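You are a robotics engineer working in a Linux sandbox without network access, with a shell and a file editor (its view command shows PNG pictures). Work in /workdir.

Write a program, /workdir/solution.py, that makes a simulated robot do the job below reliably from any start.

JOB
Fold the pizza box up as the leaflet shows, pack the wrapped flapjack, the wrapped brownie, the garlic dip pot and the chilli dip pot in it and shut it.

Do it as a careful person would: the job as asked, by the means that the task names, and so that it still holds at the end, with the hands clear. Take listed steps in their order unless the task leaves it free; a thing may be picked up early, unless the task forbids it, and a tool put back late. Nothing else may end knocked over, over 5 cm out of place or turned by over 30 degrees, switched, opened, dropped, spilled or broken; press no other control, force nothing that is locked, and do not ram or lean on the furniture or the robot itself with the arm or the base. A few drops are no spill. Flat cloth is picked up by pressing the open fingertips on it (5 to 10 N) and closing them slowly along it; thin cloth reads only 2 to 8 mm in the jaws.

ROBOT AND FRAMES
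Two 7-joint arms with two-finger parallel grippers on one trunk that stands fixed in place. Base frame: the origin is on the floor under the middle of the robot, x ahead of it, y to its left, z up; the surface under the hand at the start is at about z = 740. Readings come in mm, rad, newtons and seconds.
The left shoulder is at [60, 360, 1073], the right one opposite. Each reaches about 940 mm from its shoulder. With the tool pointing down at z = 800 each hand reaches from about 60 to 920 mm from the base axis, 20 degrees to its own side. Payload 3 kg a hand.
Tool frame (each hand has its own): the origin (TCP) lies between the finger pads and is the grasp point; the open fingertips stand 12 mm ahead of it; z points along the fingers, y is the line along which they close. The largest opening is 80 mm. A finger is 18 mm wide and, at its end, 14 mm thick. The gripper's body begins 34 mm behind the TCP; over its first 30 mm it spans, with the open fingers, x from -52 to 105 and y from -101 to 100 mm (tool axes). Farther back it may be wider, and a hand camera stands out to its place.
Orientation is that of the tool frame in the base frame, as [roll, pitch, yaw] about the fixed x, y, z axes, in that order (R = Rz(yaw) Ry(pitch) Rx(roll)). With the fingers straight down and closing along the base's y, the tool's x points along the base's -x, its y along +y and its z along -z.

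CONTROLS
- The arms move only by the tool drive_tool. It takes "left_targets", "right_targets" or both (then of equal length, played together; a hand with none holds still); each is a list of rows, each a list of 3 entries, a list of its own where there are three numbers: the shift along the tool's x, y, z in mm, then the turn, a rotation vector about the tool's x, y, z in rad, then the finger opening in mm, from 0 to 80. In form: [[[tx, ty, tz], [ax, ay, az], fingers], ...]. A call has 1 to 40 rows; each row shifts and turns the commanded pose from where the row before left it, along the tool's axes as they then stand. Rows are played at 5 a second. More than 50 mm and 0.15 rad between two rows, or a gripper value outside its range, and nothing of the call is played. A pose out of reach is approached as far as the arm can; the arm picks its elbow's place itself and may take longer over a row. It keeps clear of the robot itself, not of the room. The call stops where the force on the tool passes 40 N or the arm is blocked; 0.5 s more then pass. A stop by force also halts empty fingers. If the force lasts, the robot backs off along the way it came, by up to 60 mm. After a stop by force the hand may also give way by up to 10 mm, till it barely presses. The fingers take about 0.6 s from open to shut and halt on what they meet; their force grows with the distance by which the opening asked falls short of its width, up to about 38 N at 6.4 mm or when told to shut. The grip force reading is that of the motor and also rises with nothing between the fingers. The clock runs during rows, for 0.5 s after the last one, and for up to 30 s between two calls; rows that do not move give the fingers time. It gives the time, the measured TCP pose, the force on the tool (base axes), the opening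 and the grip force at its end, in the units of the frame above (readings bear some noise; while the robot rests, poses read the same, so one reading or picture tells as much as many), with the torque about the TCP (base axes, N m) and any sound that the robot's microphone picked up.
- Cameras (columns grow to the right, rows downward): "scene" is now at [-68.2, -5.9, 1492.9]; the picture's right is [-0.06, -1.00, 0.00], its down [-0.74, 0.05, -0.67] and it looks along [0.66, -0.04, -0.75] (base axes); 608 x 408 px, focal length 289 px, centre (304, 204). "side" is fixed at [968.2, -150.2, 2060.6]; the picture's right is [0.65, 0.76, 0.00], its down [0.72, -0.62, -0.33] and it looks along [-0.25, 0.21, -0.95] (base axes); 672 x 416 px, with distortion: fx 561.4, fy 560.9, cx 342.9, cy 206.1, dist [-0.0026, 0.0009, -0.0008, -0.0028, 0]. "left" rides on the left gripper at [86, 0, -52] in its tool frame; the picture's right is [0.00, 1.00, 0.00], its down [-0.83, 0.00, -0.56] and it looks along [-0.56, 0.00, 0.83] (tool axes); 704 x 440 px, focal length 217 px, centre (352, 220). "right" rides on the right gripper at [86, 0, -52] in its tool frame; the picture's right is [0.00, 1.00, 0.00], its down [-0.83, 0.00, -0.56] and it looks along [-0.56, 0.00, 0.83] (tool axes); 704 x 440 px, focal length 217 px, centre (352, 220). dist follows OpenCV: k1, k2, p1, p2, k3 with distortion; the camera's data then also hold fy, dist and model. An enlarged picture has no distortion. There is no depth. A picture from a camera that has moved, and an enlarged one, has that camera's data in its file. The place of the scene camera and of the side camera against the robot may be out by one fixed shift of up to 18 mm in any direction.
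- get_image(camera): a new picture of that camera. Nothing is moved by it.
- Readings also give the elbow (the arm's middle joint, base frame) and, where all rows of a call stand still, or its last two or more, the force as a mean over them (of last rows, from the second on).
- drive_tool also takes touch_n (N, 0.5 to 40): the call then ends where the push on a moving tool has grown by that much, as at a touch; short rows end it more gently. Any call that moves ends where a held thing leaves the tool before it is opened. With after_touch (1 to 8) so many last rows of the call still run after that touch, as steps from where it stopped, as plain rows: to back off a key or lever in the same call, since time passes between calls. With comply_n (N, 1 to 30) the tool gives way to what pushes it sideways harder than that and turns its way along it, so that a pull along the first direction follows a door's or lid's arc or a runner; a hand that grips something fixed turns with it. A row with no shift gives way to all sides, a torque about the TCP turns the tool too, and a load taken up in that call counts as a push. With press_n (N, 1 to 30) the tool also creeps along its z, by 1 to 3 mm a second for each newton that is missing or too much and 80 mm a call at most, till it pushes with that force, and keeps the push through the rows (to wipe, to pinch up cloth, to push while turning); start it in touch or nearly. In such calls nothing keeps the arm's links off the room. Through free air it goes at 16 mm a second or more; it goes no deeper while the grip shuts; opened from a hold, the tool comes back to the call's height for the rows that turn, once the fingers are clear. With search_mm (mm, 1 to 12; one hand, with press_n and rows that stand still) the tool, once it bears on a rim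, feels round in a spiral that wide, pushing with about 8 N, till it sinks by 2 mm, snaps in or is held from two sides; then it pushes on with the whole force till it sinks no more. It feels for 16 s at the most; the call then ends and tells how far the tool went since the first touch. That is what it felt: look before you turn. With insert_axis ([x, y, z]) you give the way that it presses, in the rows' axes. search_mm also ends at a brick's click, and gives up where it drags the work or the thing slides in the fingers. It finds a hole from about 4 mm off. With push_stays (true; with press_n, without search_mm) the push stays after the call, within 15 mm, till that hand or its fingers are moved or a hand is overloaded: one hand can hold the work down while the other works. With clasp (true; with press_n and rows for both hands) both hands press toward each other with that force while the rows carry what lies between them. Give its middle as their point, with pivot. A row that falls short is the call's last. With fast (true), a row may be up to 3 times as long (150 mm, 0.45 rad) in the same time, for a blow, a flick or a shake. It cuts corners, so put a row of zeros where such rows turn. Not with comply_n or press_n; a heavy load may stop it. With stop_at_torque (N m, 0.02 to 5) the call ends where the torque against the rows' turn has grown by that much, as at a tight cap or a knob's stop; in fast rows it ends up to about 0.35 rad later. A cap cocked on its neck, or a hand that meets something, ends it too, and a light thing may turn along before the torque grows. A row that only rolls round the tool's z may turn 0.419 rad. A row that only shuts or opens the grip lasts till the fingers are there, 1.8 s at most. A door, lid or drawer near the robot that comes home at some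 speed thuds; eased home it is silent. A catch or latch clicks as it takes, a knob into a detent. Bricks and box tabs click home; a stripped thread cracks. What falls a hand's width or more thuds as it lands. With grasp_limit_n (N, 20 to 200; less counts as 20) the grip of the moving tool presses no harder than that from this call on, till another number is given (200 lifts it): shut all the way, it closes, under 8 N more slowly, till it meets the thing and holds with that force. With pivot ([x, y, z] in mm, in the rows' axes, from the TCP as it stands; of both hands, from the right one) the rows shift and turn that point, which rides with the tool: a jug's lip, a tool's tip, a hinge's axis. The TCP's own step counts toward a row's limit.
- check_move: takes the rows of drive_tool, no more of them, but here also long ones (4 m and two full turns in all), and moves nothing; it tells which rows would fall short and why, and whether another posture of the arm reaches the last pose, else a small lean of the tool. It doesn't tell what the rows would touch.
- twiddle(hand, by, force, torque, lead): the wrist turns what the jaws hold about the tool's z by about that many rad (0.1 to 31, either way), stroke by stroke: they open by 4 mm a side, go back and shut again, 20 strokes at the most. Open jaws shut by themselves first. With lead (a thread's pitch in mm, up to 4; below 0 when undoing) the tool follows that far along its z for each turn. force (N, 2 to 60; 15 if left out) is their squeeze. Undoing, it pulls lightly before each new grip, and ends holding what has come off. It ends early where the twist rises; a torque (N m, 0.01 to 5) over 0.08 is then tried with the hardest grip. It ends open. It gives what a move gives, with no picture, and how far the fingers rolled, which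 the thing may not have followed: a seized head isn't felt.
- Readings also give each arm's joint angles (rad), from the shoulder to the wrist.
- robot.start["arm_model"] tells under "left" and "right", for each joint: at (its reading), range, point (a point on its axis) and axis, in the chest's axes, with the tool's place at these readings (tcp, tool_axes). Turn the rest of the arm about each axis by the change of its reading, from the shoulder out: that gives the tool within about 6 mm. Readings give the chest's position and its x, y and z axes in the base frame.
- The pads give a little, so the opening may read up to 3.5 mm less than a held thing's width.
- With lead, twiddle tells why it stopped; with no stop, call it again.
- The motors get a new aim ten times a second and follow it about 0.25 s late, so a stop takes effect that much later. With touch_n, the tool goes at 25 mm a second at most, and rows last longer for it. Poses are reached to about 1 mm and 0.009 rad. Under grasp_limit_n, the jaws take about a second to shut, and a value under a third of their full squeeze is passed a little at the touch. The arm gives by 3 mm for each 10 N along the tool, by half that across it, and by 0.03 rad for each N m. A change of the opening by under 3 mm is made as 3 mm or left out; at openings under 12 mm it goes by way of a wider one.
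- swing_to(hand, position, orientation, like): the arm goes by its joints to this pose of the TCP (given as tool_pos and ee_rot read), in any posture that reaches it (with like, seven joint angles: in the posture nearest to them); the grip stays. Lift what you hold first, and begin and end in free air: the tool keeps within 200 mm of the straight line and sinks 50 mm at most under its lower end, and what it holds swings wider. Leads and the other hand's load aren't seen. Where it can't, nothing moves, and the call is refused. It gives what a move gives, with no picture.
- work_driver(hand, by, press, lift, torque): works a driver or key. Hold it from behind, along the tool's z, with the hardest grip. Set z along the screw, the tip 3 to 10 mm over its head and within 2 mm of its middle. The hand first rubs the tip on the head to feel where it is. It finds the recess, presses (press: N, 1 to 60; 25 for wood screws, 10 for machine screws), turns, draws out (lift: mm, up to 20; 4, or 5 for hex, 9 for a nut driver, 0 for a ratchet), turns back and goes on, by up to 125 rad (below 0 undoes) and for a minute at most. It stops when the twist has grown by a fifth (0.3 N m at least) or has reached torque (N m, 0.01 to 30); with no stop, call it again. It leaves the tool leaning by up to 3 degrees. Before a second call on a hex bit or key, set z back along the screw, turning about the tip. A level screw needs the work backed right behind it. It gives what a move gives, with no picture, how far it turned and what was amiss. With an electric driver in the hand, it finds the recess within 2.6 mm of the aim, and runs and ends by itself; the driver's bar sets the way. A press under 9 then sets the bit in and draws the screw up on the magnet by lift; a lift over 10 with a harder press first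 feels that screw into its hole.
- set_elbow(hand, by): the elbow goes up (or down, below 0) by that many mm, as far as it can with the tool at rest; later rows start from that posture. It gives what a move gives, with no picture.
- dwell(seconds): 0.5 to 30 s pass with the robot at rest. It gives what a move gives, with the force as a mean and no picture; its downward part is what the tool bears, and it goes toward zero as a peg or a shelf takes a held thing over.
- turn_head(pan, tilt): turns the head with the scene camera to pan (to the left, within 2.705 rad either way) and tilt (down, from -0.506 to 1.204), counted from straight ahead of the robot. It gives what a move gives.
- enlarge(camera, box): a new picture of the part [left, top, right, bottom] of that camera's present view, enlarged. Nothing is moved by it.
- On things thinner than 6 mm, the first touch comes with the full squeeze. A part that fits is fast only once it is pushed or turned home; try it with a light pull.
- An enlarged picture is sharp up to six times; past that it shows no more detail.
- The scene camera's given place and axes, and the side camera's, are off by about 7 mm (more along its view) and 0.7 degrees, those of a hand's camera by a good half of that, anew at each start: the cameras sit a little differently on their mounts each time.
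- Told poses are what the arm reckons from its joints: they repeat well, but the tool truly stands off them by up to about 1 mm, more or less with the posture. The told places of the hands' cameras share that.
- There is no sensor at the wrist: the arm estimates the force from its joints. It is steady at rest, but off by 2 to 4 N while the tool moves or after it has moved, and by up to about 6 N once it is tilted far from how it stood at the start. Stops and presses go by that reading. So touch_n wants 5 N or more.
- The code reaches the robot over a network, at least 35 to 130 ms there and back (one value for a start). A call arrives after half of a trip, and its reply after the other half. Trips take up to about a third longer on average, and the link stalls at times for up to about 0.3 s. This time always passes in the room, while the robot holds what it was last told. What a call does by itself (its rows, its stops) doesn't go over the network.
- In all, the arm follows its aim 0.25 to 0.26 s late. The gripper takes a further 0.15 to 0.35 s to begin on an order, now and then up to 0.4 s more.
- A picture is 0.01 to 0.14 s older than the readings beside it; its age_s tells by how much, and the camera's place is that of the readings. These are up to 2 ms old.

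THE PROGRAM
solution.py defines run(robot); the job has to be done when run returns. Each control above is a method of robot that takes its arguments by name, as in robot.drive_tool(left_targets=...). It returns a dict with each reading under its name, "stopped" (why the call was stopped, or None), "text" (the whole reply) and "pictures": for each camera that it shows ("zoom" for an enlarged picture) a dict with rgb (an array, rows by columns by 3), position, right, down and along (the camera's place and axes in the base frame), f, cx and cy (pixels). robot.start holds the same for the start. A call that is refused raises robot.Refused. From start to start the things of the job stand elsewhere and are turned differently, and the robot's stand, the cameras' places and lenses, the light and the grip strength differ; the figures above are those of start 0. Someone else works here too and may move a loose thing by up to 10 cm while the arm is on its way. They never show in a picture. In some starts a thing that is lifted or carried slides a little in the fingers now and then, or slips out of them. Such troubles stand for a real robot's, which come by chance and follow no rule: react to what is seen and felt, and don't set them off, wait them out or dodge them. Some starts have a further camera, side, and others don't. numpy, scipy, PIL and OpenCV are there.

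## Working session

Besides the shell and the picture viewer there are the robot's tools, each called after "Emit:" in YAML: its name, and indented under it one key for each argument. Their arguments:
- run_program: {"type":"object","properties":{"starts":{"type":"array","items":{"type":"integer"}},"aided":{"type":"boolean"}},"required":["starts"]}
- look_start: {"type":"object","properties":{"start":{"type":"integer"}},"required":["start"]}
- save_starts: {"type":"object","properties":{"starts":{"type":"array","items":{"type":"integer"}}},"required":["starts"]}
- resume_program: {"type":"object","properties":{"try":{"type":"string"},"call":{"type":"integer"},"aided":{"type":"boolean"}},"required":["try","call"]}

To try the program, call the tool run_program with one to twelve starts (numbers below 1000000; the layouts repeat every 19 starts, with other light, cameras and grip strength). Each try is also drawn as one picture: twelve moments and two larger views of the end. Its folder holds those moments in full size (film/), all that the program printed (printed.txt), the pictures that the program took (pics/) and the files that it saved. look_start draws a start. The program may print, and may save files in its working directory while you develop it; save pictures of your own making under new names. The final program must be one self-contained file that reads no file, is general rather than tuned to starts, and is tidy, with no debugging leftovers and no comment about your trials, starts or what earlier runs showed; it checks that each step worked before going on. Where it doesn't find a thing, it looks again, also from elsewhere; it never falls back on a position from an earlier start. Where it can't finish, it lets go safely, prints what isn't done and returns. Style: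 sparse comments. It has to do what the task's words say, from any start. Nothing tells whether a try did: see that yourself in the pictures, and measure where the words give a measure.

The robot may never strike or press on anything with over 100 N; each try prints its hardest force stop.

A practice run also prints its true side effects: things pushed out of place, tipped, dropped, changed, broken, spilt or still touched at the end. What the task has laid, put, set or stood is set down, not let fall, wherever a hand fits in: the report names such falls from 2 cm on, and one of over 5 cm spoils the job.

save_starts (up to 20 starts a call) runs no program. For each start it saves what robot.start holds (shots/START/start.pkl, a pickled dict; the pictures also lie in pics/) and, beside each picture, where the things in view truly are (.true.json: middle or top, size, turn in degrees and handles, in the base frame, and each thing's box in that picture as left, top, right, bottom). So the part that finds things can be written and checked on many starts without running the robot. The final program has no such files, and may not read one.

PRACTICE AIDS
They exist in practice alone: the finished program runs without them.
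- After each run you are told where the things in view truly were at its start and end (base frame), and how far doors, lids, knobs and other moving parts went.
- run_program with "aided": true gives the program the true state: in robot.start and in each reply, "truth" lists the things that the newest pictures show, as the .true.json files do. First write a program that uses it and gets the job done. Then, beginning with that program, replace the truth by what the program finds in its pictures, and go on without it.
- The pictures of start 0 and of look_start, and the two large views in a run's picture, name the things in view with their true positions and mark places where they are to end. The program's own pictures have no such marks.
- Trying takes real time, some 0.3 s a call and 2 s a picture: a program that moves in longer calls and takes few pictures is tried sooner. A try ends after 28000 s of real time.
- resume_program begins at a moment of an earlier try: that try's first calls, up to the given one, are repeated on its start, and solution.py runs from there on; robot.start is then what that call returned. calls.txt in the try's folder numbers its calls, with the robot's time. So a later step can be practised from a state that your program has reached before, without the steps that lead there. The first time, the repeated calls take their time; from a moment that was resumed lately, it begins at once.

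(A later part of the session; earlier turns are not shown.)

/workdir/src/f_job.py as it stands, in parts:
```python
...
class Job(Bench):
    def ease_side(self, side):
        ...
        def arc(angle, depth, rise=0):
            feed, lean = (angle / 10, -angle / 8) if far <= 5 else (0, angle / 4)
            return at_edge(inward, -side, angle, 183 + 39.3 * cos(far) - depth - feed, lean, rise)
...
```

```bash
cd /workdir && cat fake2.py | head -120; ./R "092*112*" "first side eased" "second side eased" | head -30
```

```text
"""dry run of src/ with perfect vision: python3 fake2.py 7,9 [v]"""
import sys,glob
exec(open('fake.py').read().split("if __name__")[0])
SRC=''.join(open(f).read() for f in sorted(glob.glob('src/[a-f]_*.py')))
open('/tmp/sol.py','w').write(SRC)
G={}; exec(compile(SRC,'solution.py','exec'),G)
Job,Arms,Box,Frame,View=[G[k] for k in('Job','Arms','Box','Frame','View')]
def setup(n,quiet):
    f=Fake(n,quiet); j=Job(f); T={t['name']:t for t in f.start['truth']}; t=T['pizza box']
    V={c:View(c,f.start['pictures'][c],np.eye(3) if c=='scene' else j.arms.pose(c)[1],np.zeros(6),None,G['robot_solids'](j.arms,c)) for c in ('scene','left','right')}
    j.box=Box((*t['centre'][:2],t['yaw']),{}); b=G['search'](V['scene'],j.box,[t['yaw']])
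    G['fit'](list(V.values()),b,errors=j.errors,reaches=(30,22,16,10,6,4,3))
    j.food={k:Frame.flat(*T[k]['centre'][:2],T[k]['yaw'],750) for k in G['FOOD']}; j.packed=set()
    j.table.update(V['scene'],j.box,j.food.values())
    j.glance=lambda h:None; j.find_food=lambda n:j.food[n]; j.see_food=lambda n,g,h:([j.arms.travel({'left':j.parked('left'),'right':Frame.flat(*g.origin[:2],h)((0,a,85),G['down'](0),60)},85,land=False) for a in (0,60,-60)],g)[1]
    def survey(*a):
        for post in j.posts(0)[not a:]:
            j.arms.travel(j.overhead(*post),j.clear_height())
            for h in f.q: j.arms.untwist(h)
        if os.environ.get('NOM'):
            v=A(eval(os.environ['NOM']))
            for h,k in (('left',1),('right',-1)):
                q=f.q[h].copy(); q[:6]=v*A([k,1,k,1,k,1]); q[6]=-.785-k*.785
                f.q[h]=f.arm[h].ik(*f.cmd[h],q,40)[0]
        if os.environ.get('QL'): print(f.n,*[f.q[h].round(2).tolist() for h in f.q])
    j.survey=survey
    def press(hands,n): j.arms.go({h:[(j.arms.aim[h][0]-(0,0,3),None,None)] for h in hands})
    j.arms.press=press; j.arms.bear=lambda h,p,d,n:(j.arms.go({h:[p(d)]}),d)[1]; j.pinch=lambda h,g,*a:j.arms.go({h:[(*g[:2],0)]})
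    j.arms.opening=lambda h:44; j.arms.load=lambda h:20; j.arms.force=lambda h:np.array([0,0,0.])
    return f,j
if __name__=='__main__':
  for n in sys.argv[1].split(','):
    f,j=setup(int(n),len(sys.argv)<3 or (2 if sys.argv[2]=='q' else 0))
    for x,turn in ((480,0),(600,175),(540,90)): j.arms.travel(j.overhead(x,140,turn),200)
    last=j.box.place; o=[f'{n}: {last.round()}']
    for step in j.steps():
        j.carry_out(*step)
        if np.abs(j.box.place-last).max()>1: last=j.box.place; o.append(f'{step[0]} {last.round()} m{j.table.margin(step[1],last[None])[0]:.0f}')
    print(*o,'| time',round(f.t),'calls',f.n,'low',f.low.round(),'issues',len(f.issues),'j6',*[f'{a}@{b}' for a,b in f.j6.values()],'swings',f.sw,'j5',*[f'{a}@{b}' for a,b in f.j5.values()])
#### first side eased @19 t=19.5
 == move to [580 220 80] margin [-120.7] -> [36.] edge 296.0
[20 23] travel:195<approach:804 l[110 -45 74]F[0 0 -2]o0g31 r[-110 75 76]F[-1 1 2]o0g28 
 == glance @22 err [0.2 -1.2 0.1] [0.97] 
[23 26] approach:806<slide:856 l[109 -45 10]F[1 0 0]o0g30 r[-111 75 10]F[-2 0 1]o0g28 
[24 28] press:217<slide:857 l[109 -45 3]F[2 2 6]o0g30 r[-111 75 3]F[-2 0 5]o0g28 
[25 29] press:223<slide:857 l[109 -45 3]F[3 3 10]o0g31 r[-111 74 3]F[-2 3 9]o0g27 
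[26 35] lead:847<slide:858 l[79 -71 3]F[5 3 11]o0g31 r[5 168 3]F[-8 -3 10]o0g28 box=[589 220 741 85 0]
[27 38] travel:195<survey:780 l[136 34 250]F[-1 2 -1]o0g31 r[-140 -15 250]F[-2 0 1]o0g27 
 == survey @30 [588.4 219.5 85.3] err [-0.6 -0.5 0.3] [0.97] 
[31 41] travel:195<approach:804 l[108 -68 75]F[2 2 -1]o0g31 r[-145 -113 75]F[-2 -1 1]o80 
 == glance @33 err [-0.6 -0.5 0.3] [0.99] 
[34 44] approach:806<ease_side:975 l[109 -68 11]F[0 1 1]o0g31 r[-146 -113 13]F[-1 -1 1]o80 
[35 46] press:217<ease_side:976 l[108 -68 5]F[0 6 10]o0g31 
[36 48] press:223<ease_side:976 l[109 -68 4]F[0 8 16]o0g31 
[37 50] ease_side:978 (lF[2 5 14]) r[-129 -115 0]F[-15 -2 4]o80 box=[591 222 742 86 0]
[38 51] bear:229<ease_side:980 (lF[4 4 14]) r[-128 -114 3]F[-13 -2 1]o80 
[39 52] bear:229<ease_side:980 (lF[5 4 14]) r[-127 -115 3]F[-14 -2 1]o80 
[40 55] ease_side:982 (lF[7 3 15]) r[-110 -115 84]F[-15 -2 4]o80 ['right hand out of reach, approached as far as the arm can: row 11 (row 11: the arm is stretched; short by 8.0 mm and 0.017 rad)'] box
PRINT first side eased: a pose is out of reach
[41 56] let_go:818 l[114 -69 4]F[7 3 15]o0g31 r[-110 -115 84]F[-15 -2 4]o80 
[42 57] let_go:822 l[109 -60 33]F[1 3 -3]o0g31 r[-101 -111 114]F[-1 -2 0]o80 ['right hand out of reach, approached as far as the arm can: row 3 (row 3: the arm is stretched; short by 7.0 mm and 0.0 ra
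[43 58] let_go:826 l[108 -56 46]F[1 1 -3]o0g31 
[44 59] let_go:826 r[-104 -113 134]F[-1 0 0]o80 
[45 63] travel:195<survey:780 l[126 181 251]F[-1 2 -1]o0g31 r[-153 158 250]F[-1 -2 3]o80 
[48 65] travel:195<survey:780 l[138 30 250]F[1 2 0]o0g31 r[-141 7 251]F[-2 -1 1]o80 
 == survey @51 [585.4 224.9 84.] err [-0.6 -1.1 -0.] [0.97] Rs 8/6.9 
#### second side eased @51 t=65.3
```

```bash
cd /workdir && sed -i 's|(angle / 10, -angle / 8) if far|(angle / 10, -angle / 10) if far|' src/f_job.py && ./build dev "until=right side up" && grep -n "feed" solution.py
```

```text
973:            feed, lean = (angle / 10, -angle / 10) if far <= 5 else (0, angle / 4)
974:            return at_edge(inward, -side, angle, 183 + 39.3 * cos(far) - depth - feed, lean, rise)
```

Emit:
run_program:
  starts: [103,104,107,100,115,108,112,117,26,33,116,118]
  aided: true

```text
start 103: the program ran to its end; ended at 105 s after 70 calls; force stops 0; side effects: none; picture: runs/093_start103/film.png
truly, at the start (base frame, mm): pizza box middle [590.0, 200.0, 741.0], turned 71.0 degrees; wrapped flapjack middle [526.0, -119.0, 761.0], turned 99.0 degrees; pizza box inside top [588.0, 201.0, 743.0], turned 71.0 degrees; wrapped brownie middle [450.0, -131.0, 763.0], turned 99.0 degrees; garlic dip pot middle [613.0, -147.0, 765.0], turned 99.0 degrees; chilli dip pot middle [599.0, -64.0, 765.0], turned 99.0 degrees; pizza box right side middle [627.0, 305.0, 741.0], turned to 0.0 degrees (shut 90.0, open 0.0); pizza box back wall middle [480.0, 239.0, 741.0], turned to 0.0 degrees (shut 90.0, open 0.0); pizza box right back ear middle [517.0, 343.0, 741.0], turned to 0.0 degrees (shut 90.0, open 0.0); pizza box front wall middle [700.0, 162.0, 741.0], turned to -0.0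 degrees (shut 90.0, open 0.0); pizza box right front ear middle [737.0, 266.0, 741.0], turned to 0.0 degrees (shut 90.0, open 0.0); burner cap middle [595.0, -360.0, 748.0], turned -90.0 degrees; pizza box wall top middle [721.0, 154.0, 741.0], turned to 0.0 degrees (shut 90.0, open 0.0); pizza box left side middle [553.0, 95.0, 741.0], turned to 0.0 degrees (shut 90.0, open 0.0); pizza box inner wall middle [742.0, 147.0, 741.0], turned to 0.0 degrees (shut 90.0, open 0.0); small flame crown middle [515.0, -360.0, 757.0], turned -90.0 degrees
truly, at the end (base frame, mm): pizza box middle [558.0, 248.0, 742.0], turned 89.0 degrees; wrapped flapjack middle [526.0, -119.0, 761.0], turned 99.0 degrees; pizza box inside top [556.0, 248.0, 743.0], turned 89.0 degrees; wrapped brownie middle [450.0, -131.0, 763.0], turned 99.0 degrees; garlic dip pot middle [613.0, -147.0, 765.0], turned 99.0 degrees; chilli dip pot middle [599.0, -64.0, 765.0], turned 99.0 degrees; pizza box right side middle [560.0, 359.0, 745.0], turned to 10.6 degrees (shut 90.0, open 0.0); pizza box left side middle [555.0, 138.0, 747.0], turned to 14.7 degrees (shut 90.0, open 0.0); pizza box right back ear middle [444.0, 361.0, 745.0], turned to 0.0 degrees (shut 90.0, open 0.0); pizza box left front ear middle [673.0, 135.0, 747.0], turned to 0.4 degrees (shut 90.0, open 0.0); pizza box left back ear middle [440.0, 140.0, 746.0], turned to 0.1 degrees (shut 90.0, open 0.0); pizza box right front ear middle [677.0, 356.0, 745.0], turned to 0.1 degrees (shut 90.0, open 0.0); pizza box back wall middle [441.0, 250.0, 741.0], turned to -0.0 degrees (shut 90.0, open 0.0); pizza box front wall middle [674.0, 246.0, 742.0], turned to 1.1 degrees (shut 90.0, open 0.0); pizza box wall top middle [697.0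, 245.0, 742.0], turned to -0.0 degrees (shut 90.0, open 0.0); pizza box inner wall middle [719.0, 245.0, 743.0], turned to -0.0 degrees (shut 90.0, open 0.0)
truly, parts that move: pizza box right side turns from 90 (shut) to 0 (open) degrees: 0 at the start, 0 to 31.4 on the way, 10.6 at the end; pizza box back wall turns from 90 (shut) to 0 (open) degrees: 0 at the start, 0 to 8.9 on the way, -0 at the end; pizza box right back ear turns from 90 (shut) to 0 (open) degrees: 0 at the start, 0 to 0 on the way, 0 at the end; pizza box front wall turns from 90 (shut) to 0 (open) degrees: -0 at the start, -0 to 2.5 on the way, 1.1 at the end; pizza box right front ear turns from 90 (shut) to 0 (open) degrees: 0 at the start, 0 to 0.1 on the way, 0.1 at the end; pizza box wall top turns from 90 (shut) to 0 (open) degrees: 0 at the start, 0 to 0 on the way, -0 at the end; pizza box left side turns from 90 (shut) to 0 (open) degrees: 0 at the start, 0 to 31.4 on the way, 14.7 at the end; pizza box inner wall turns from 90 (shut) to 0 (open) degrees: 0 at the start, 0 to 0 on the way, -0 at the end

start 104: the program ran to its end; ended at 157 s after 101 calls; force stops 0; side effects: none; picture: runs/093_start104/film.png
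truly, at the start (base frame, mm): pizza box middle [658.0, 279.0, 741.0], turned 1.0 degrees; wrapped flapjack middle [504.0, -4.0, 761.0], turned -86.0 degrees; pizza box inside top [658.0, 281.0, 743.0], turned 1.0 degrees; wrapped brownie middle [581.0, 1.0, 763.0], turned -86.0 degrees; garlic dip pot middle [421.0, 33.0, 765.0], turned -86.0 degrees; chilli dip pot middle [426.0, -51.0, 765.0], turned -86.0 degrees; burner cap middle [595.0, -260.0, 748.0], turned -90.0 degrees; small flame crown middle [515.0, -260.0, 757.0], turned -90.0 degrees; green board middle [503.0, -4.0, 745.0], turned -86.0 degrees; pizza box left side middle [547.0, 277.0, 741.0], turned to 0.0 degrees (shut 90.0, open 0.0); burner head middle [550.0, -370.0, 765.0], turned -90.0 degrees; pizza box left front ear middle [548.0, 160.0, 741.0], turned to 0.0 degrees (shut 90.0, open 0.0); pizza box left back ear middle [545.0, 393.0, 741.0], turned to 0.0 degrees (shut 90.0, open 0.0); pizza box inner wall middle [660.0, 117.0, 741.0], turned to 0.0 degrees (shut 90.0, open 0.0); red tea towel middle [889.0, -52.0, 769.0], its own corners [[859.0, -64.0, 745.0], [868.0, -181.0, 748.0], [845.0, -18.0, 785.0], [840.0, 112.0, 763.0]], 19% lying open; black tray middle [880.0, -70.0, 752.0], turned -90.0 degrees
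truly, at the end (base frame, mm): pizza box middle [555.0, 281.0, 742.0], turned 83.0 degrees; wrapped flapjack middle [504.0, -4.0, 761.0], turned -86.0 degrees; pizza box inside top [553.0, 281.0, 743.0], turned 83.0 degrees; wrapped brownie middle [581.0, 1.0, 763.0], turned -86.0 degrees; garlic dip pot middle [421.0, 33.0, 765.0], turned -86.0 degrees; chilli dip pot middle [426.0, -51.0, 765.0], turned -86.0 degrees; pizza box right side middle [567.0, 391.0, 745.0], turned to 10.0 degrees (shut 90.0, open 0.0); pizza box left side middle [542.0, 171.0, 747.0], turned to 16.6 degrees (shut 90.0, open 0.0); pizza box right back ear middle [452.0, 404.0, 745.0], turned to 0.0 degrees (shut 90.0, open 0.0); pizza box left front ear middle [659.0, 158.0, 747.0], turned to 0.4 degrees (shut 90.0, open 0.0); pizza box right front ear middle [684.0, 377.0, 745.0], turned to 0.1 degrees (shut 90.0, open 0.0); green board middle [503.0, -4.0, 745.0], turned -86.0 degrees; pizza box left back ear middle [427.0, 185.0, 747.0], turned to 0.1 degrees (shut 90.0, open 0.0); pizza box back wall middle [439.0, 294.0, 741.0], turned to -0.0 degrees (shut 90.0, open 0.0); pizza box front wall middle [670.0, 267.0, 742.0], turned to 1.2 degrees (shut 90.0, open 0.0); pizza box wall top middle [693.0, 265.0, 742.0], turned to -0.0 degrees (shut 90.0, open 0.0)
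truly, parts that move: pizza box left side turns from 90 (shut) to 0 (open) degrees: 0 at the start, 0 to 34.5 on the way, 16.6 at the end; pizza box left front ear turns from 90 (shut) to 0 (open) degrees: 0 at the start, 0 to 0.4 on the way, 0.4 at the end; pizza box left back ear turns from 90 (shut) to 0 (open) degrees: 0 at the start, 0 to 0.1 on the way, 0.1 at the end; pizza box inner wall turns from 90 (shut) to 0 (open) degrees: 0 at the start, 0 to 0 on the way, -0 at the end; pizza box back wall turns from 90 (shut) to 0 (open) degrees: 0 at the start, 0 to 9.9 on the way, -0 at the end; pizza box front wall turns from 90 (shut) to 0 (open) degrees: -0 at the start, -0 to 2.7 on the way, 1.2 at the end; pizza box wall top turns from 90 (shut) to 0 (open) degrees: 0 at the start, 0 to 0 on the way, -0 at the end; pizza box left lid wing turns from 90 (shut) to 0 (open) degrees: 0 at the start, 0 to 1.5 on the way, 1.4 at the end

start 107: the program ran to its end; ended at 120 s after 81 calls; force stops 0; side effects: none; picture: runs/093_start107/film.png
truly, at the start (base frame, mm): pizza box middle [573.0, 243.0, 741.0], turned 15.0 degrees; wrapped flapjack middle [528.0, -156.0, 761.0], turned 125.0 degrees; pizza box inside top [573.0, 245.0, 743.0], turned 15.0 degrees; wrapped brownie middle [464.0, -200.0, 763.0], turned 125.0 degrees; garlic dip pot middle [618.0, -145.0, 765.0], turned 125.0 degrees; chilli dip pot middle [570.0, -76.0, 765.0], turned 125.0 degrees; green board middle [529.0, -156.0, 745.0], turned 125.0 degrees; pizza box left side middle [466.0, 215.0, 741.0], turned to 0.0 degrees (shut 90.0, open 0.0); small flame crown middle [515.0, -360.0, 757.0], turned -90.0 degrees; burner cap middle [595.0, -360.0, 748.0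], turned -90.0 degrees; pizza box left front ear middle [496.0, 101.0, 741.0], turned to 0.0 degrees (shut 90.0, open 0.0); pizza box front wall middle [603.0, 131.0, 741.0], turned to -0.0 degrees (shut 90.0, open 0.0); pizza box wall top middle [609.0, 109.0, 741.0], turned to 0.0 degrees (shut 90.0, open 0.0); pizza box left back ear middle [437.0, 327.0, 741.0], turned to 0.0 degrees (shut 90.0, open 0.0); pizza box inner wall middle [614.0, 87.0, 741.0], turned to 0.0 degrees (shut 90.0, open 0.0); pizza box back wall middle [544.0, 356.0, 741.0], turned to -0.0 degrees (shut 90.0, open 0.0)
truly, at the end (base frame, mm): pizza box middle [561.0, 249.0, 742.0], turned 83.0 degrees; wrapped flapjack middle [528.0, -156.0, 761.0], turned 125.0 degrees; pizza box inside top [559.0, 249.0, 743.0], turned 83.0 degrees; wrapped brownie middle [464.0, -200.0, 763.0], turned 125.0 degrees; garlic dip pot middle [618.0, -145.0, 765.0], turned 125.0 degrees; chilli dip pot middle [570.0, -76.0, 765.0], turned 125.0 degrees; pizza box right side middle [574.0, 359.0, 745.0], turned to 10.5 degrees (shut 90.0, open 0.0); pizza box left side middle [547.0, 139.0, 745.0], turned to 10.5 degrees (shut 90.0, open 0.0); pizza box right back ear middle [459.0, 372.0, 745.0], turned to 0.0 degrees (shut 90.0, open 0.0); pizza box left front ear middle [664.0, 125.0, 745.0], turned to 0.3 degrees (shut 90.0, open 0.0); pizza box right front ear middle [690.0, 344.0, 745.0], turned to 0.2 degrees (shut 90.0, open 0.0); pizza box left back ear middle [433.0, 153.0, 745.0], turned to 0.2 degrees (shut 90.0, open 0.0); pizza box back wall middle [445.0, 263.0, 742.0], turned to -0.0 degrees (shut 90.0, open 0.0); pizza box front wall middle [676.0, 235.0, 742.0], turned to 1.2 degrees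 (shut 90.0, open 0.0); pizza box wall top middle [699.0, 232.0, 742.0], turned to -0.0 degrees (shut 90.0, open 0.0); pizza box inner wall middle [721.0, 229.0, 743.0], turned to -0.0 degrees (shut 90.0, open 0.0)
truly, parts that move: pizza box left side turns from 90 (shut) to 0 (open) degrees: 0 at the start, 0 to 17.1 on the way, 10.5 at the end; pizza box left front ear turns from 90 (shut) to 0 (open) degrees: 0 at the start, 0 to 0.3 on the way, 0.3 at the end; pizza box front wall turns from 90 (shut) to 0 (open) degrees: -0 at the start, -0 to 1.6 on the way, 1.2 at the end; pizza box wall top turns from 90 (shut) to 0 (open) degrees: 0 at the start, 0 to 0 on the way, -0 at the end; pizza box left back ear turns from 90 (shut) to 0 (open) degrees: 0 at the start, 0 to 0.2 on the way, 0.2 at the end; pizza box inner wall turns from 90 (shut) to 0 (open) degrees: 0 at the start, 0 to 0 on the way, -0 at the end; pizza box back wall turns from 90 (shut) to 0 (open) degrees: -0 at the start, -0 to 8.7 on the way, -0 at the end; pizza box left lid wing turns from 90 (shut) to 0 (open) degrees: 0 at the start, 0 to 1.5 on the way, 1.5 at the end

start 100: the program ran to its end; ended at 104 s after 69 calls; force stops 0; side effects: none; picture: runs/093_start100/film.png
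truly, at the start (base frame, mm): pizza box middle [626.0, 213.0, 741.0], turned 34.0 degrees; wrapped flapjack middle [630.0, -80.0, 761.0], turned -95.0 degrees; pizza box inside top [625.0, 214.0, 743.0], turned 34.0 degrees; wrapped brownie middle [706.0, -86.0, 763.0], turned -95.0 degrees; garlic dip pot middle [552.0, -31.0, 765.0], turned -95.0 degrees; chilli dip pot middle [546.0, -115.0, 765.0], turned -95.0 degrees; small flame crown middle [565.0, -360.0, 757.0], turned -90.0 degrees; burner cap middle [645.0, -360.0, 748.0], turned -90.0 degrees; green board middle [629.0, -80.0, 745.0], turned -95.0 degrees; pizza box back wall middle [561.0, 310.0, 741.0], turned to 0.0 degrees (shut 90.0, open 0.0); pizza box left back ear middle [470.0, 247.0, 741.0], turned to 0.0 degrees (shut 90.0, open 0.0); pizza box left side middle [534.0, 151.0, 741.0], turned to 0.0 degrees (shut 90.0, open 0.0); burner head middle [600.0, -470.0, 765.0], turned -90.0 degrees; pizza box right back ear middle [654.0, 371.0, 741.0], turned to 0.0 degrees (shut 90.0, open 0.0); pizza box right side middle [718.0, 275.0, 741.0], turned to 0.0 degrees (shut 90.0, open 0.0); pizza box lid middle [500.0, 402.0, 741.0], turned to 0.0 degrees (shut 90.0, open 0.0)
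truly, at the end (base frame, mm): pizza box middle [568.0, 221.0, 742.0], turned 83.0 degrees; wrapped flapjack middle [630.0, -80.0, 761.0], turned -95.0 degrees; pizza box inside top [566.0, 221.0, 743.0], turned 83.0 degrees; wrapped brownie middle [706.0, -86.0, 763.0], turned -95.0 degrees; garlic dip pot middle [552.0, -31.0, 765.0], turned -95.0 degrees; chilli dip pot middle [546.0, -115.0, 765.0], turned -95.0 degrees; pizza box left side middle [554.0, 111.0, 747.0], turned to 14.8 degrees (shut 90.0, open 0.0); pizza box right side middle [581.0, 331.0, 745.0], turned to 9.7 degrees (shut 90.0, open 0.0); pizza box left front ear middle [671.0, 97.0, 747.0], turned to 0.4 degrees (shut 90.0, open 0.0); pizza box right back ear middle [466.0, 345.0, 745.0], turned to 0.0 degrees (shut 90.0, open 0.0); pizza box left back ear middle [440.0, 125.0, 746.0], turned to 0.1 degrees (shut 90.0, open 0.0); pizza box right front ear middle [698.0, 316.0, 745.0], turned to 0.1 degrees (shut 90.0, open 0.0); green board middle [629.0, -80.0, 745.0], turned -95.0 degrees; pizza box back wall middle [452.0, 235.0, 742.0], turned to -0.0 degrees (shut 90.0, open 0.0); pizza box front wall middle [683.0, 207.0, 742.0], turned to 1.2 degrees (shut 90.0, open 0.0); pizza box wall top middle [706.0, 204.0, 742.0], turned to -0.0 degrees (shut 90.0, open 0.0)
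truly, parts that move: pizza box back wall turns from 90 (shut) to 0 (open) degrees: 0 at the start, 0 to 8.9 on the way, -0 at the end; pizza box left back ear turns from 90 (shut) to 0 (open) degrees: 0 at the start, 0 to 0.1 on the way, 0.1 at the end; pizza box left side turns from 90 (shut) to 0 (open) degrees: 0 at the start, 0 to 31.6 on the way, 14.8 at the end; pizza box right back ear turns from 90 (shut) to 0 (open) degrees: 0 at the start, 0 to 0 on the way, 0 at the end; pizza box right side turns from 90 (shut) to 0 (open) degrees: 0 at the start, 0 to 30 on the way, 9.7 at the end; pizza box lid turns from 90 (shut) to 0 (open) degrees: 0 at the start, 0 to 0 on the way, 0 at the end; pizza box left lid wing turns from 90 (shut) to 0 (open) degrees: 0 at the start, 0 to 1.4 on the way, 1.4 at the end; pizza box left front ear turns from 90 (shut) to 0 (open) degrees: 0 at the start, 0 to 0.4 on the way, 0.4 at the end

start 115: the program ran to its end; ended at 120 s after 81 calls; force stops 0; side effects: none; picture: runs/093_start115/film.png
truly, at the start (base frame, mm): pizza box middle [602.0, 187.0, 741.0], turned 29.0 degrees; wrapped flapjack middle [574.0, -168.0, 761.0], turned 142.0 degrees; pizza box inside top [601.0, 189.0, 743.0], turned 29.0 degrees; wrapped brownie middle [526.0, -228.0, 763.0], turned 142.0 degrees; garlic dip pot middle [657.0, -131.0, 765.0], turned 142.0 degrees; chilli dip pot middle [591.0, -79.0, 765.0], turned 142.0 degrees; small flame crown middle [515.0, -360.0, 757.0], turned -90.0 degrees; burner cap middle [595.0, -360.0, 748.0], turned -90.0 degrees; green board middle [575.0, -167.0, 745.0], turned 142.0 degrees; burner head middle [550.0, -470.0, 765.0], turned -90.0 degrees; drip dish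 middle [375.0, -435.0, 749.0], turned -90.0 degrees; pizza box left back ear middle [449.0, 233.0, 741.0], turned to 0.0 degrees (shut 90.0, open 0.0); pizza box back wall middle [545.0, 289.0, 741.0], turned to 0.0 degrees (shut 90.0, open 0.0); pizza box left lid wing middle [401.0, 338.0, 741.0], turned to 0.0 degrees (shut 90.0, open 0.0); pizza box left side middle [505.0, 133.0, 741.0], turned to 0.0 degrees (shut 90.0, open 0.0); pizza box lid middle [491.0, 385.0, 741.0], turned to 0.0 degrees (shut 90.0, open 0.0)
truly, at the end (base frame, mm): pizza box middle [562.0, 250.0, 742.0], turned 84.0 degrees; wrapped flapjack middle [574.0, -168.0, 761.0], turned 142.0 degrees; pizza box inside top [561.0, 250.0, 743.0], turned 84.0 degrees; wrapped brownie middle [526.0, -228.0, 763.0], turned 142.0 degrees; garlic dip pot middle [657.0, -131.0, 765.0], turned 142.0 degrees; chilli dip pot middle [591.0, -79.0, 765.0], turned 142.0 degrees; pizza box left side middle [550.0, 140.0, 746.0], turned to 14.7 degrees (shut 90.0, open 0.0); pizza box right side middle [574.0, 360.0, 745.0], turned to 10.1 degrees (shut 90.0, open 0.0); pizza box left front ear middle [667.0, 128.0, 747.0], turned to 0.4 degrees (shut 90.0, open 0.0); pizza box right back ear middle [460.0, 373.0, 745.0], turned to 0.1 degrees (shut 90.0, open 0.0); pizza box left back ear middle [436.0, 153.0, 746.0], turned to 0.2 degrees (shut 90.0, open 0.0); pizza box right front ear middle [691.0, 347.0, 745.0], turned to 0.1 degrees (shut 90.0, open 0.0); pizza box back wall middle [447.0, 263.0, 741.0], turned to -0.0 degrees (shut 90.0, open 0.0); pizza box front wall middle [678.0, 238.0, 742.0], turned to 1.2 degrees (shut 90.0, open 0.0); pizza box wall top middle [701.0, 235.0, 742.0], turned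 to -0.0 degrees (shut 90.0, open 0.0); pizza box inner wall middle [723.0, 233.0, 743.0], turned to -0.0 degrees (shut 90.0, open 0.0)
truly, parts that move: pizza box left back ear turns from 90 (shut) to 0 (open) degrees: 0 at the start, 0 to 0.2 on the way, 0.2 at the end; pizza box back wall turns from 90 (shut) to 0 (open) degrees: 0 at the start, 0 to 8.8 on the way, -0 at the end; pizza box left lid wing turns from 90 (shut) to 0 (open) degrees: 0 at the start, 0 to 1.4 on the way, 1.4 at the end; pizza box left side turns from 90 (shut) to 0 (open) degrees: 0 at the start, 0 to 31.4 on the way, 14.7 at the end; pizza box lid turns from 90 (shut) to 0 (open) degrees: 0 at the start, 0 to 0 on the way, 0 at the end; pizza box left front ear turns from 90 (shut) to 0 (open) degrees: 0 at the start, 0 to 0.4 on the way, 0.4 at the end; pizza box right back ear turns from 90 (shut) to 0 (open) degrees: 0 at the start, 0 to 0.1 on the way, 0.1 at the end; pizza box right lid wing turns from 90 (shut) to 0 (open) degrees: 0 at the start, 0 to 1.4 on the way, 1.4 at the end

start 108: the program ran to its end; ended at 127 s after 87 calls; force stops 0; side effects: none; picture: runs/093_start108/film.png
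truly, at the start (base frame, mm): pizza box middle [570.0, 190.0, 741.0], turned 60.0 degrees; wrapped flapjack middle [517.0, -103.0, 761.0], turned -93.0 degrees; pizza box inside top [569.0, 191.0, 743.0], turned 60.0 degrees; wrapped brownie middle [594.0, -107.0, 763.0], turned -93.0 degrees; garlic dip pot middle [439.0, -56.0, 765.0], turned -93.0 degrees; chilli dip pot middle [434.0, -140.0, 765.0], turned -93.0 degrees; small flame crown middle [515.0, -360.0, 757.0], turned -90.0 degrees; green board middle [516.0, -102.0, 745.0], turned -93.0 degrees; burner cap middle [595.0, -360.0, 748.0], turned -90.0 degrees; pizza box right side middle [627.0, 286.0, 741.0], turned to 0.0 degrees (shut 90.0, open 0.0); pizza box right back ear middle [527.0, 344.0, 741.0], turned to 0.0 degrees (shut 90.0, open 0.0); pizza box back wall middle [470.0, 249.0, 741.0], turned to 0.0 degrees (shut 90.0, open 0.0); pizza box right front ear middle [728.0, 227.0, 741.0], turned to 0.0 degrees (shut 90.0, open 0.0); pizza box front wall middle [671.0, 132.0, 741.0], turned to -0.0 degrees (shut 90.0, open 0.0); drip dish middle [375.0, -435.0, 749.0], turned -90.0 degrees; burner head middle [550.0, -470.0, 765.0], turned -90.0 degrees
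truly, at the end (base frame, mm): pizza box middle [563.0, 247.0, 742.0], turned 83.0 degrees; wrapped flapjack middle [517.0, -103.0, 761.0], turned -93.0 degrees; pizza box inside top [561.0, 247.0, 743.0], turned 83.0 degrees; wrapped brownie middle [594.0, -107.0, 763.0], turned -93.0 degrees; garlic dip pot middle [439.0, -56.0, 765.0], turned -93.0 degrees; chilli dip pot middle [434.0, -140.0, 765.0], turned -93.0 degrees; pizza box left side middle [549.0, 138.0, 747.0], turned to 16.5 degrees (shut 90.0, open 0.0); pizza box right side middle [578.0, 357.0, 745.0], turned to 10.1 degrees (shut 90.0, open 0.0); pizza box left front ear middle [665.0, 123.0, 747.0], turned to 0.3 degrees (shut 90.0, open 0.0); pizza box right back ear middle [463.0, 372.0, 745.0], turned to 0.0 degrees (shut 90.0, open 0.0); pizza box left back ear middle [434.0, 153.0, 747.0], turned to 0.2 degrees (shut 90.0, open 0.0); pizza box right front ear middle [694.0, 341.0, 745.0], turned to 0.1 degrees (shut 90.0, open 0.0); pizza box front wall middle [678.0, 232.0, 742.0], turned to 1.2 degrees (shut 90.0, open 0.0); pizza box back wall middle [448.0, 262.0, 742.0], turned to -0.0 degrees (shut 90.0, open 0.0); pizza box wall top middle [701.0, 229.0, 742.0], turned to -0.0 degrees (shut 90.0, open 0.0); pizza box inner wall middle [723.0, 226.0, 743.0], turned to -0.0 degrees (shut 90.0, open 0.0)
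truly, parts that move: pizza box right side turns from 90 (shut) to 0 (open) degrees: 0 at the start, 0 to 31 on the way, 10.1 at the end; pizza box right back ear turns from 90 (shut) to 0 (open) degrees: 0 at the start, -0.1 to 0 on the way, 0 at the end; pizza box back wall turns from 90 (shut) to 0 (open) degrees: 0 at the start, 0 to 9.9 on the way, -0 at the end; pizza box right front ear turns from 90 (shut) to 0 (open) degrees: 0 at the start, -0.1 to 0.1 on the way, 0.1 at the end; pizza box front wall turns from 90 (shut) to 0 (open) degrees: -0 at the start, -0 to 2.2 on the way, 1.2 at the end; pizza box left side turns from 90 (shut) to 0 (open) degrees: 0 at the start, 0 to 34.5 on the way, 16.5 at the end; pizza box lid turns from 90 (shut) to 0 (open) degrees: 0 at the start, 0 to 0 on the way, 0 at the end; pizza box right lid wing turns from 90 (shut) to 0 (open) degrees: 0 at the start, 0 to 1.4 on the way, 1.4 at the end

start 112: the program ran to its end; ended at 100 s after 68 calls; force stops 0; side effects: none; picture: runs/093_start112/film.png
truly, at the start (base frame, mm): pizza box middle [631.0, 217.0, 741.0], turned 125.0 degrees; wrapped flapjack middle [607.0, -171.0, 761.0], turned -108.0 degrees; pizza box inside top [630.0, 216.0, 743.0], turned 125.0 degrees; wrapped brownie middle [680.0, -195.0, 763.0], turned -108.0 degrees; garlic dip pot middle [544.0, -105.0, 765.0], turned -108.0 degrees; chilli dip pot middle [517.0, -185.0, 765.0], turned -108.0 degrees; small flame crown middle [565.0, -360.0, 757.0], turned -90.0 degrees; green board middle [606.0, -170.0, 745.0], turned -108.0 degrees; burner cap middle [645.0, -360.0, 748.0], turned -90.0 degrees; pizza box right side middle [567.0, 308.0, 741.0], turned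 to 0.0 degrees (shut 90.0, open 0.0); pizza box right back ear middle [473.0, 241.0, 741.0], turned to 0.0 degrees (shut 90.0, open 0.0); pizza box back wall middle [536.0, 150.0, 741.0], turned to 0.0 degrees (shut 90.0, open 0.0); pizza box right front ear middle [664.0, 375.0, 741.0], turned to 0.0 degrees (shut 90.0, open 0.0); burner head middle [600.0, -470.0, 765.0], turned -90.0 degrees; drip dish middle [425.0, -435.0, 749.0], turned -90.0 degrees; pizza box front wall middle [726.0, 284.0, 741.0], turned to -0.0 degrees (shut 90.0, open 0.0)
truly, at the end (base frame, mm): pizza box middle [588.0, 220.0, 742.0], turned 86.0 degrees; wrapped flapjack middle [607.0, -171.0, 761.0], turned -108.0 degrees; pizza box inside top [587.0, 221.0, 743.0], turned 86.0 degrees; wrapped brownie middle [680.0, -195.0, 763.0], turned -108.0 degrees; garlic dip pot middle [544.0, -105.0, 765.0], turned -108.0 degrees; chilli dip pot middle [517.0, -185.0, 765.0], turned -108.0 degrees; pizza box left side middle [581.0, 110.0, 747.0], turned to 15.0 degrees (shut 90.0, open 0.0); pizza box right side middle [596.0, 331.0, 745.0], turned to 10.4 degrees (shut 90.0, open 0.0); pizza box right back ear middle [481.0, 339.0, 745.0], turned to 0.1 degrees (shut 90.0, open 0.0); pizza box left back ear middle [465.0, 119.0, 747.0], turned to 0.0 degrees (shut 90.0, open 0.0); pizza box left front ear middle [698.0, 102.0, 747.0], turned to 0.3 degrees (shut 90.0, open 0.0); pizza box right front ear middle [713.0, 322.0, 745.0], turned to 0.2 degrees (shut 90.0, open 0.0); pizza box back wall middle [472.0, 229.0, 741.0], turned to -0.0 degrees (shut 90.0, open 0.0); pizza box front wall middle [704.0, 212.0, 742.0], turned to 1.1 degrees (shut 90.0, open 0.0); pizza box wall top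 middle [727.0, 211.0, 742.0], turned to -0.0 degrees (shut 90.0, open 0.0); pizza box right lid wing middle [366.0, 338.0, 742.0], turned to 1.4 degrees (shut 90.0, open 0.0)
truly, parts that move: pizza box right side turns from 90 (shut) to 0 (open) degrees: 0 at the start, 0 to 31.4 on the way, 10.4 at the end; pizza box right back ear turns from 90 (shut) to 0 (open) degrees: 0 at the start, 0 to 0.1 on the way, 0.1 at the end; pizza box back wall turns from 90 (shut) to 0 (open) degrees: 0 at the start, 0 to 9 on the way, -0 at the end; pizza box right front ear turns from 90 (shut) to 0 (open) degrees: 0 at the start, 0 to 0.2 on the way, 0.2 at the end; pizza box front wall turns from 90 (shut) to 0 (open) degrees: -0 at the start, -0 to 2.5 on the way, 1.1 at the end; pizza box left lid wing turns from 90 (shut) to 0 (open) degrees: 0 at the start, 0 to 1.4 on the way, 1.4 at the end; pizza box lid turns from 90 (shut) to 0 (open) degrees: 0 at the start, 0 to 0 on the way, 0 at the end; pizza box lid flap turns from 90 (shut) to 0 (open) degrees: 0 at the start, 0 to 0 on the way, -0 at the end

start 117: the program ran to its end; ended at 117 s after 80 calls; force stops 0; side effects: none; picture: runs/093_start117/film.png
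truly, at the start (base frame, mm): pizza box middle [633.0, 116.0, 741.0], turned 46.0 degrees; wrapped flapjack middle [555.0, -258.0, 761.0], turned -150.0 degrees; pizza box inside top [632.0, 117.0, 743.0], turned 46.0 degrees; wrapped brownie middle [594.0, -324.0, 763.0], turned -150.0 degrees; garlic dip pot middle [551.0, -167.0, 765.0], turned -150.0 degrees; chilli dip pot middle [478.0, -209.0, 765.0], turned -150.0 degrees; pizza box left back ear middle [473.0, 117.0, 741.0], turned to 0.0 degrees (shut 90.0, open 0.0); green board middle [555.0, -257.0, 745.0], turned -150.0 degrees; pizza box left lid wing middle [397.0, 203.0, 741.0], turned to 0.0 degrees (shut 90.0, open 0.0); pizza box left side middle [556.0, 36.0, 741.0], turned to 0.0 degrees (shut 90.0, open 0.0); pizza box back wall middle [550.0, 197.0, 741.0], turned to 0.0 degrees (shut 90.0, open 0.0); pizza box lid middle [470.0, 274.0, 741.0], turned to 0.0 degrees (shut 90.0, open 0.0); small flame crown middle [565.0, -460.0, 757.0], turned -90.0 degrees; pizza box left front ear middle [641.0, -45.0, 741.0], turned to 0.0 degrees (shut 90.0, open 0.0); burner cap middle [645.0, -460.0, 748.0], turned -90.0 degrees; pizza box lid flap middle [394.0, 348.0, 741.0], turned to 0.0 degrees (shut 90.0, open 0.0)
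truly, at the end (base frame, mm): pizza box middle [582.0, 151.0, 742.0], turned 94.0 degrees; wrapped flapjack middle [555.0, -258.0, 761.0], turned -150.0 degrees; pizza box inside top [580.0, 151.0, 743.0], turned 94.0 degrees; wrapped brownie middle [594.0, -324.0, 763.0], turned -150.0 degrees; garlic dip pot middle [551.0, -167.0, 765.0], turned -150.0 degrees; chilli dip pot middle [478.0, -209.0, 765.0], turned -150.0 degrees; pizza box left side middle [590.0, 41.0, 746.0], turned to 14.3 degrees (shut 90.0, open 0.0); pizza box right side middle [574.0, 262.0, 745.0], turned to 10.1 degrees (shut 90.0, open 0.0); pizza box left back ear middle [475.0, 33.0, 746.0], turned to 0.2 degrees (shut 90.0, open 0.0); pizza box right back ear middle [459.0, 253.0, 745.0], turned to 0.0 degrees (shut 90.0, open 0.0); pizza box right front ear middle [691.0, 270.0, 745.0], turned to 0.1 degrees (shut 90.0, open 0.0); pizza box left front ear middle [707.0, 50.0, 746.0], turned to 0.2 degrees (shut 90.0, open 0.0); pizza box back wall middle [466.0, 143.0, 741.0], turned to -0.0 degrees (shut 90.0, open 0.0); pizza box front wall middle [698.0, 159.0, 742.0], turned to 1.1 degrees (shut 90.0, open 0.0); pizza box wall top middle [721.0, 161.0, 742.0], turned to -0.0 degrees (shut 90.0, open 0.0); pizza box left lid wing middle [360.0, 33.0, 742.0], turned to 1.4 degrees (shut 90.0, open 0.0)
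truly, parts that move: pizza box left back ear turns from 90 (shut) to 0 (open) degrees: 0 at the start, 0 to 0.2 on the way, 0.2 at the end; pizza box left lid wing turns from 90 (shut) to 0 (open) degrees: 0 at the start, 0 to 1.4 on the way, 1.4 at the end; pizza box left side turns from 90 (shut) to 0 (open) degrees: 0 at the start, 0 to 30.8 on the way, 14.3 at the end; pizza box back wall turns from 90 (shut) to 0 (open) degrees: 0 at the start, 0 to 8.6 on the way, -0 at the end; pizza box lid turns from 90 (shut) to 0 (open) degrees: 0 at the start, 0 to 0 on the way, -0 at the end; pizza box left front ear turns from 90 (shut) to 0 (open) degrees: 0 at the start, 0 to 0.2 on the way, 0.2 at the end; pizza box lid flap turns from 90 (shut) to 0 (open) degrees: 0 at the start, 0 to 0 on the way, -0 at the end; pizza box right lid wing turns from 90 (shut) to 0 (open) degrees: 0 at the start, 0 to 1.4 on the way, 1.4 at the end

start 26: the program ran to its end; ended at 130 s after 89 calls; force stops 0; side effects: none; picture: runs/093_start26/film.png
truly, at the start (base frame, mm): pizza box middle [605.0, 202.0, 741.0], turned 90.0 degrees; wrapped flapjack middle [553.0, -177.0, 761.0], turned -30.0 degrees; pizza box inside top [603.0, 202.0, 743.0], turned 90.0 degrees; wrapped brownie middle [591.0, -111.0, 763.0], turned -30.0 degrees; garlic dip pot middle [476.0, -226.0, 765.0], turned -30.0 degrees; chilli dip pot middle [549.0, -268.0, 765.0], turned -30.0 degrees; small flame crown middle [515.0, -410.0, 757.0], turned -90.0 degrees; green board middle [552.0, -178.0, 745.0], turned -30.0 degrees; burner cap middle [595.0, -410.0, 748.0], turned -90.0 degrees; pizza box right side middle [604.0, 314.0, 741.0], turned to 0.0 degrees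 (shut 90.0, open 0.0); pizza box right front ear middle [722.0, 314.0, 741.0], turned to 0.0 degrees (shut 90.0, open 0.0); pizza box right back ear middle [489.0, 313.0, 741.0], turned to 0.0 degrees (shut 90.0, open 0.0); pizza box front wall middle [721.0, 203.0, 741.0], turned to -0.0 degrees (shut 90.0, open 0.0); pizza box wall top middle [744.0, 203.0, 741.0], turned to 0.0 degrees (shut 90.0, open 0.0); pizza box back wall middle [488.0, 202.0, 741.0], turned to 0.0 degrees (shut 90.0, open 0.0); pizza box inner wall middle [766.0, 203.0, 741.0], turned to 0.0 degrees (shut 90.0, open 0.0)
truly, at the end (base frame, mm): pizza box middle [575.0, 219.0, 742.0], turned 86.0 degrees; wrapped flapjack middle [553.0, -177.0, 761.0], turned -30.0 degrees; pizza box inside top [573.0, 219.0, 743.0], turned 86.0 degrees; wrapped brownie middle [591.0, -111.0, 763.0], turned -30.0 degrees; garlic dip pot middle [476.0, -226.0, 765.0], turned -30.0 degrees; chilli dip pot middle [549.0, -268.0, 765.0], turned -30.0 degrees; pizza box left side middle [567.0, 108.0, 747.0], turned to 16.8 degrees (shut 90.0, open 0.0); pizza box right side middle [582.0, 329.0, 745.0], turned to 10.2 degrees (shut 90.0, open 0.0); pizza box right back ear middle [466.0, 336.0, 745.0], turned to 0.0 degrees (shut 90.0, open 0.0); pizza box left front ear middle [685.0, 101.0, 748.0], turned to 1.0 degrees (shut 90.0, open 0.0); pizza box left back ear middle [452.0, 116.0, 747.0], turned to 0.1 degrees (shut 90.0, open 0.0); pizza box right front ear middle [699.0, 321.0, 745.0], turned to 0.1 degrees (shut 90.0, open 0.0); pizza box back wall middle [458.0, 226.0, 742.0], turned to -0.0 degrees (shut 90.0, open 0.0); pizza box front wall middle [691.0, 211.0, 742.0], turned to 1.1 degrees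 (shut 90.0, open 0.0); pizza box wall top middle [713.0, 210.0, 742.0], turned to -0.0 degrees (shut 90.0, open 0.0); pizza box inner wall middle [736.0, 208.0, 743.0], turned to -0.0 degrees (shut 90.0, open 0.0)
truly, parts that move: pizza box right side turns from 90 (shut) to 0 (open) degrees: 0 at the start, 0 to 30.9 on the way, 10.2 at the end; pizza box right front ear turns from 90 (shut) to 0 (open) degrees: 0 at the start, -0.1 to 0.1 on the way, 0.1 at the end; pizza box right back ear turns from 90 (shut) to 0 (open) degrees: 0 at the start, -0.1 to 0 on the way, 0 at the end; pizza box front wall turns from 90 (shut) to 0 (open) degrees: -0 at the start, -0 to 3 on the way, 1.1 at the end; pizza box wall top turns from 90 (shut) to 0 (open) degrees: 0 at the start, 0 to 0 on the way, -0 at the end; pizza box back wall turns from 90 (shut) to 0 (open) degrees: 0 at the start, 0 to 10.1 on the way, -0 at the end; pizza box inner wall turns from 90 (shut) to 0 (open) degrees: 0 at the start, 0 to 0 on the way, -0 at the end; pizza box left back ear turns from 90 (shut) to 0 (open) degrees: 0 at the start, 0 to 0.1 on the way, 0.1 at the end

start 33: the program ran to its end; ended at 104 s after 68 calls; force stops 0; side effects: none; picture: runs/093_start33/film.png
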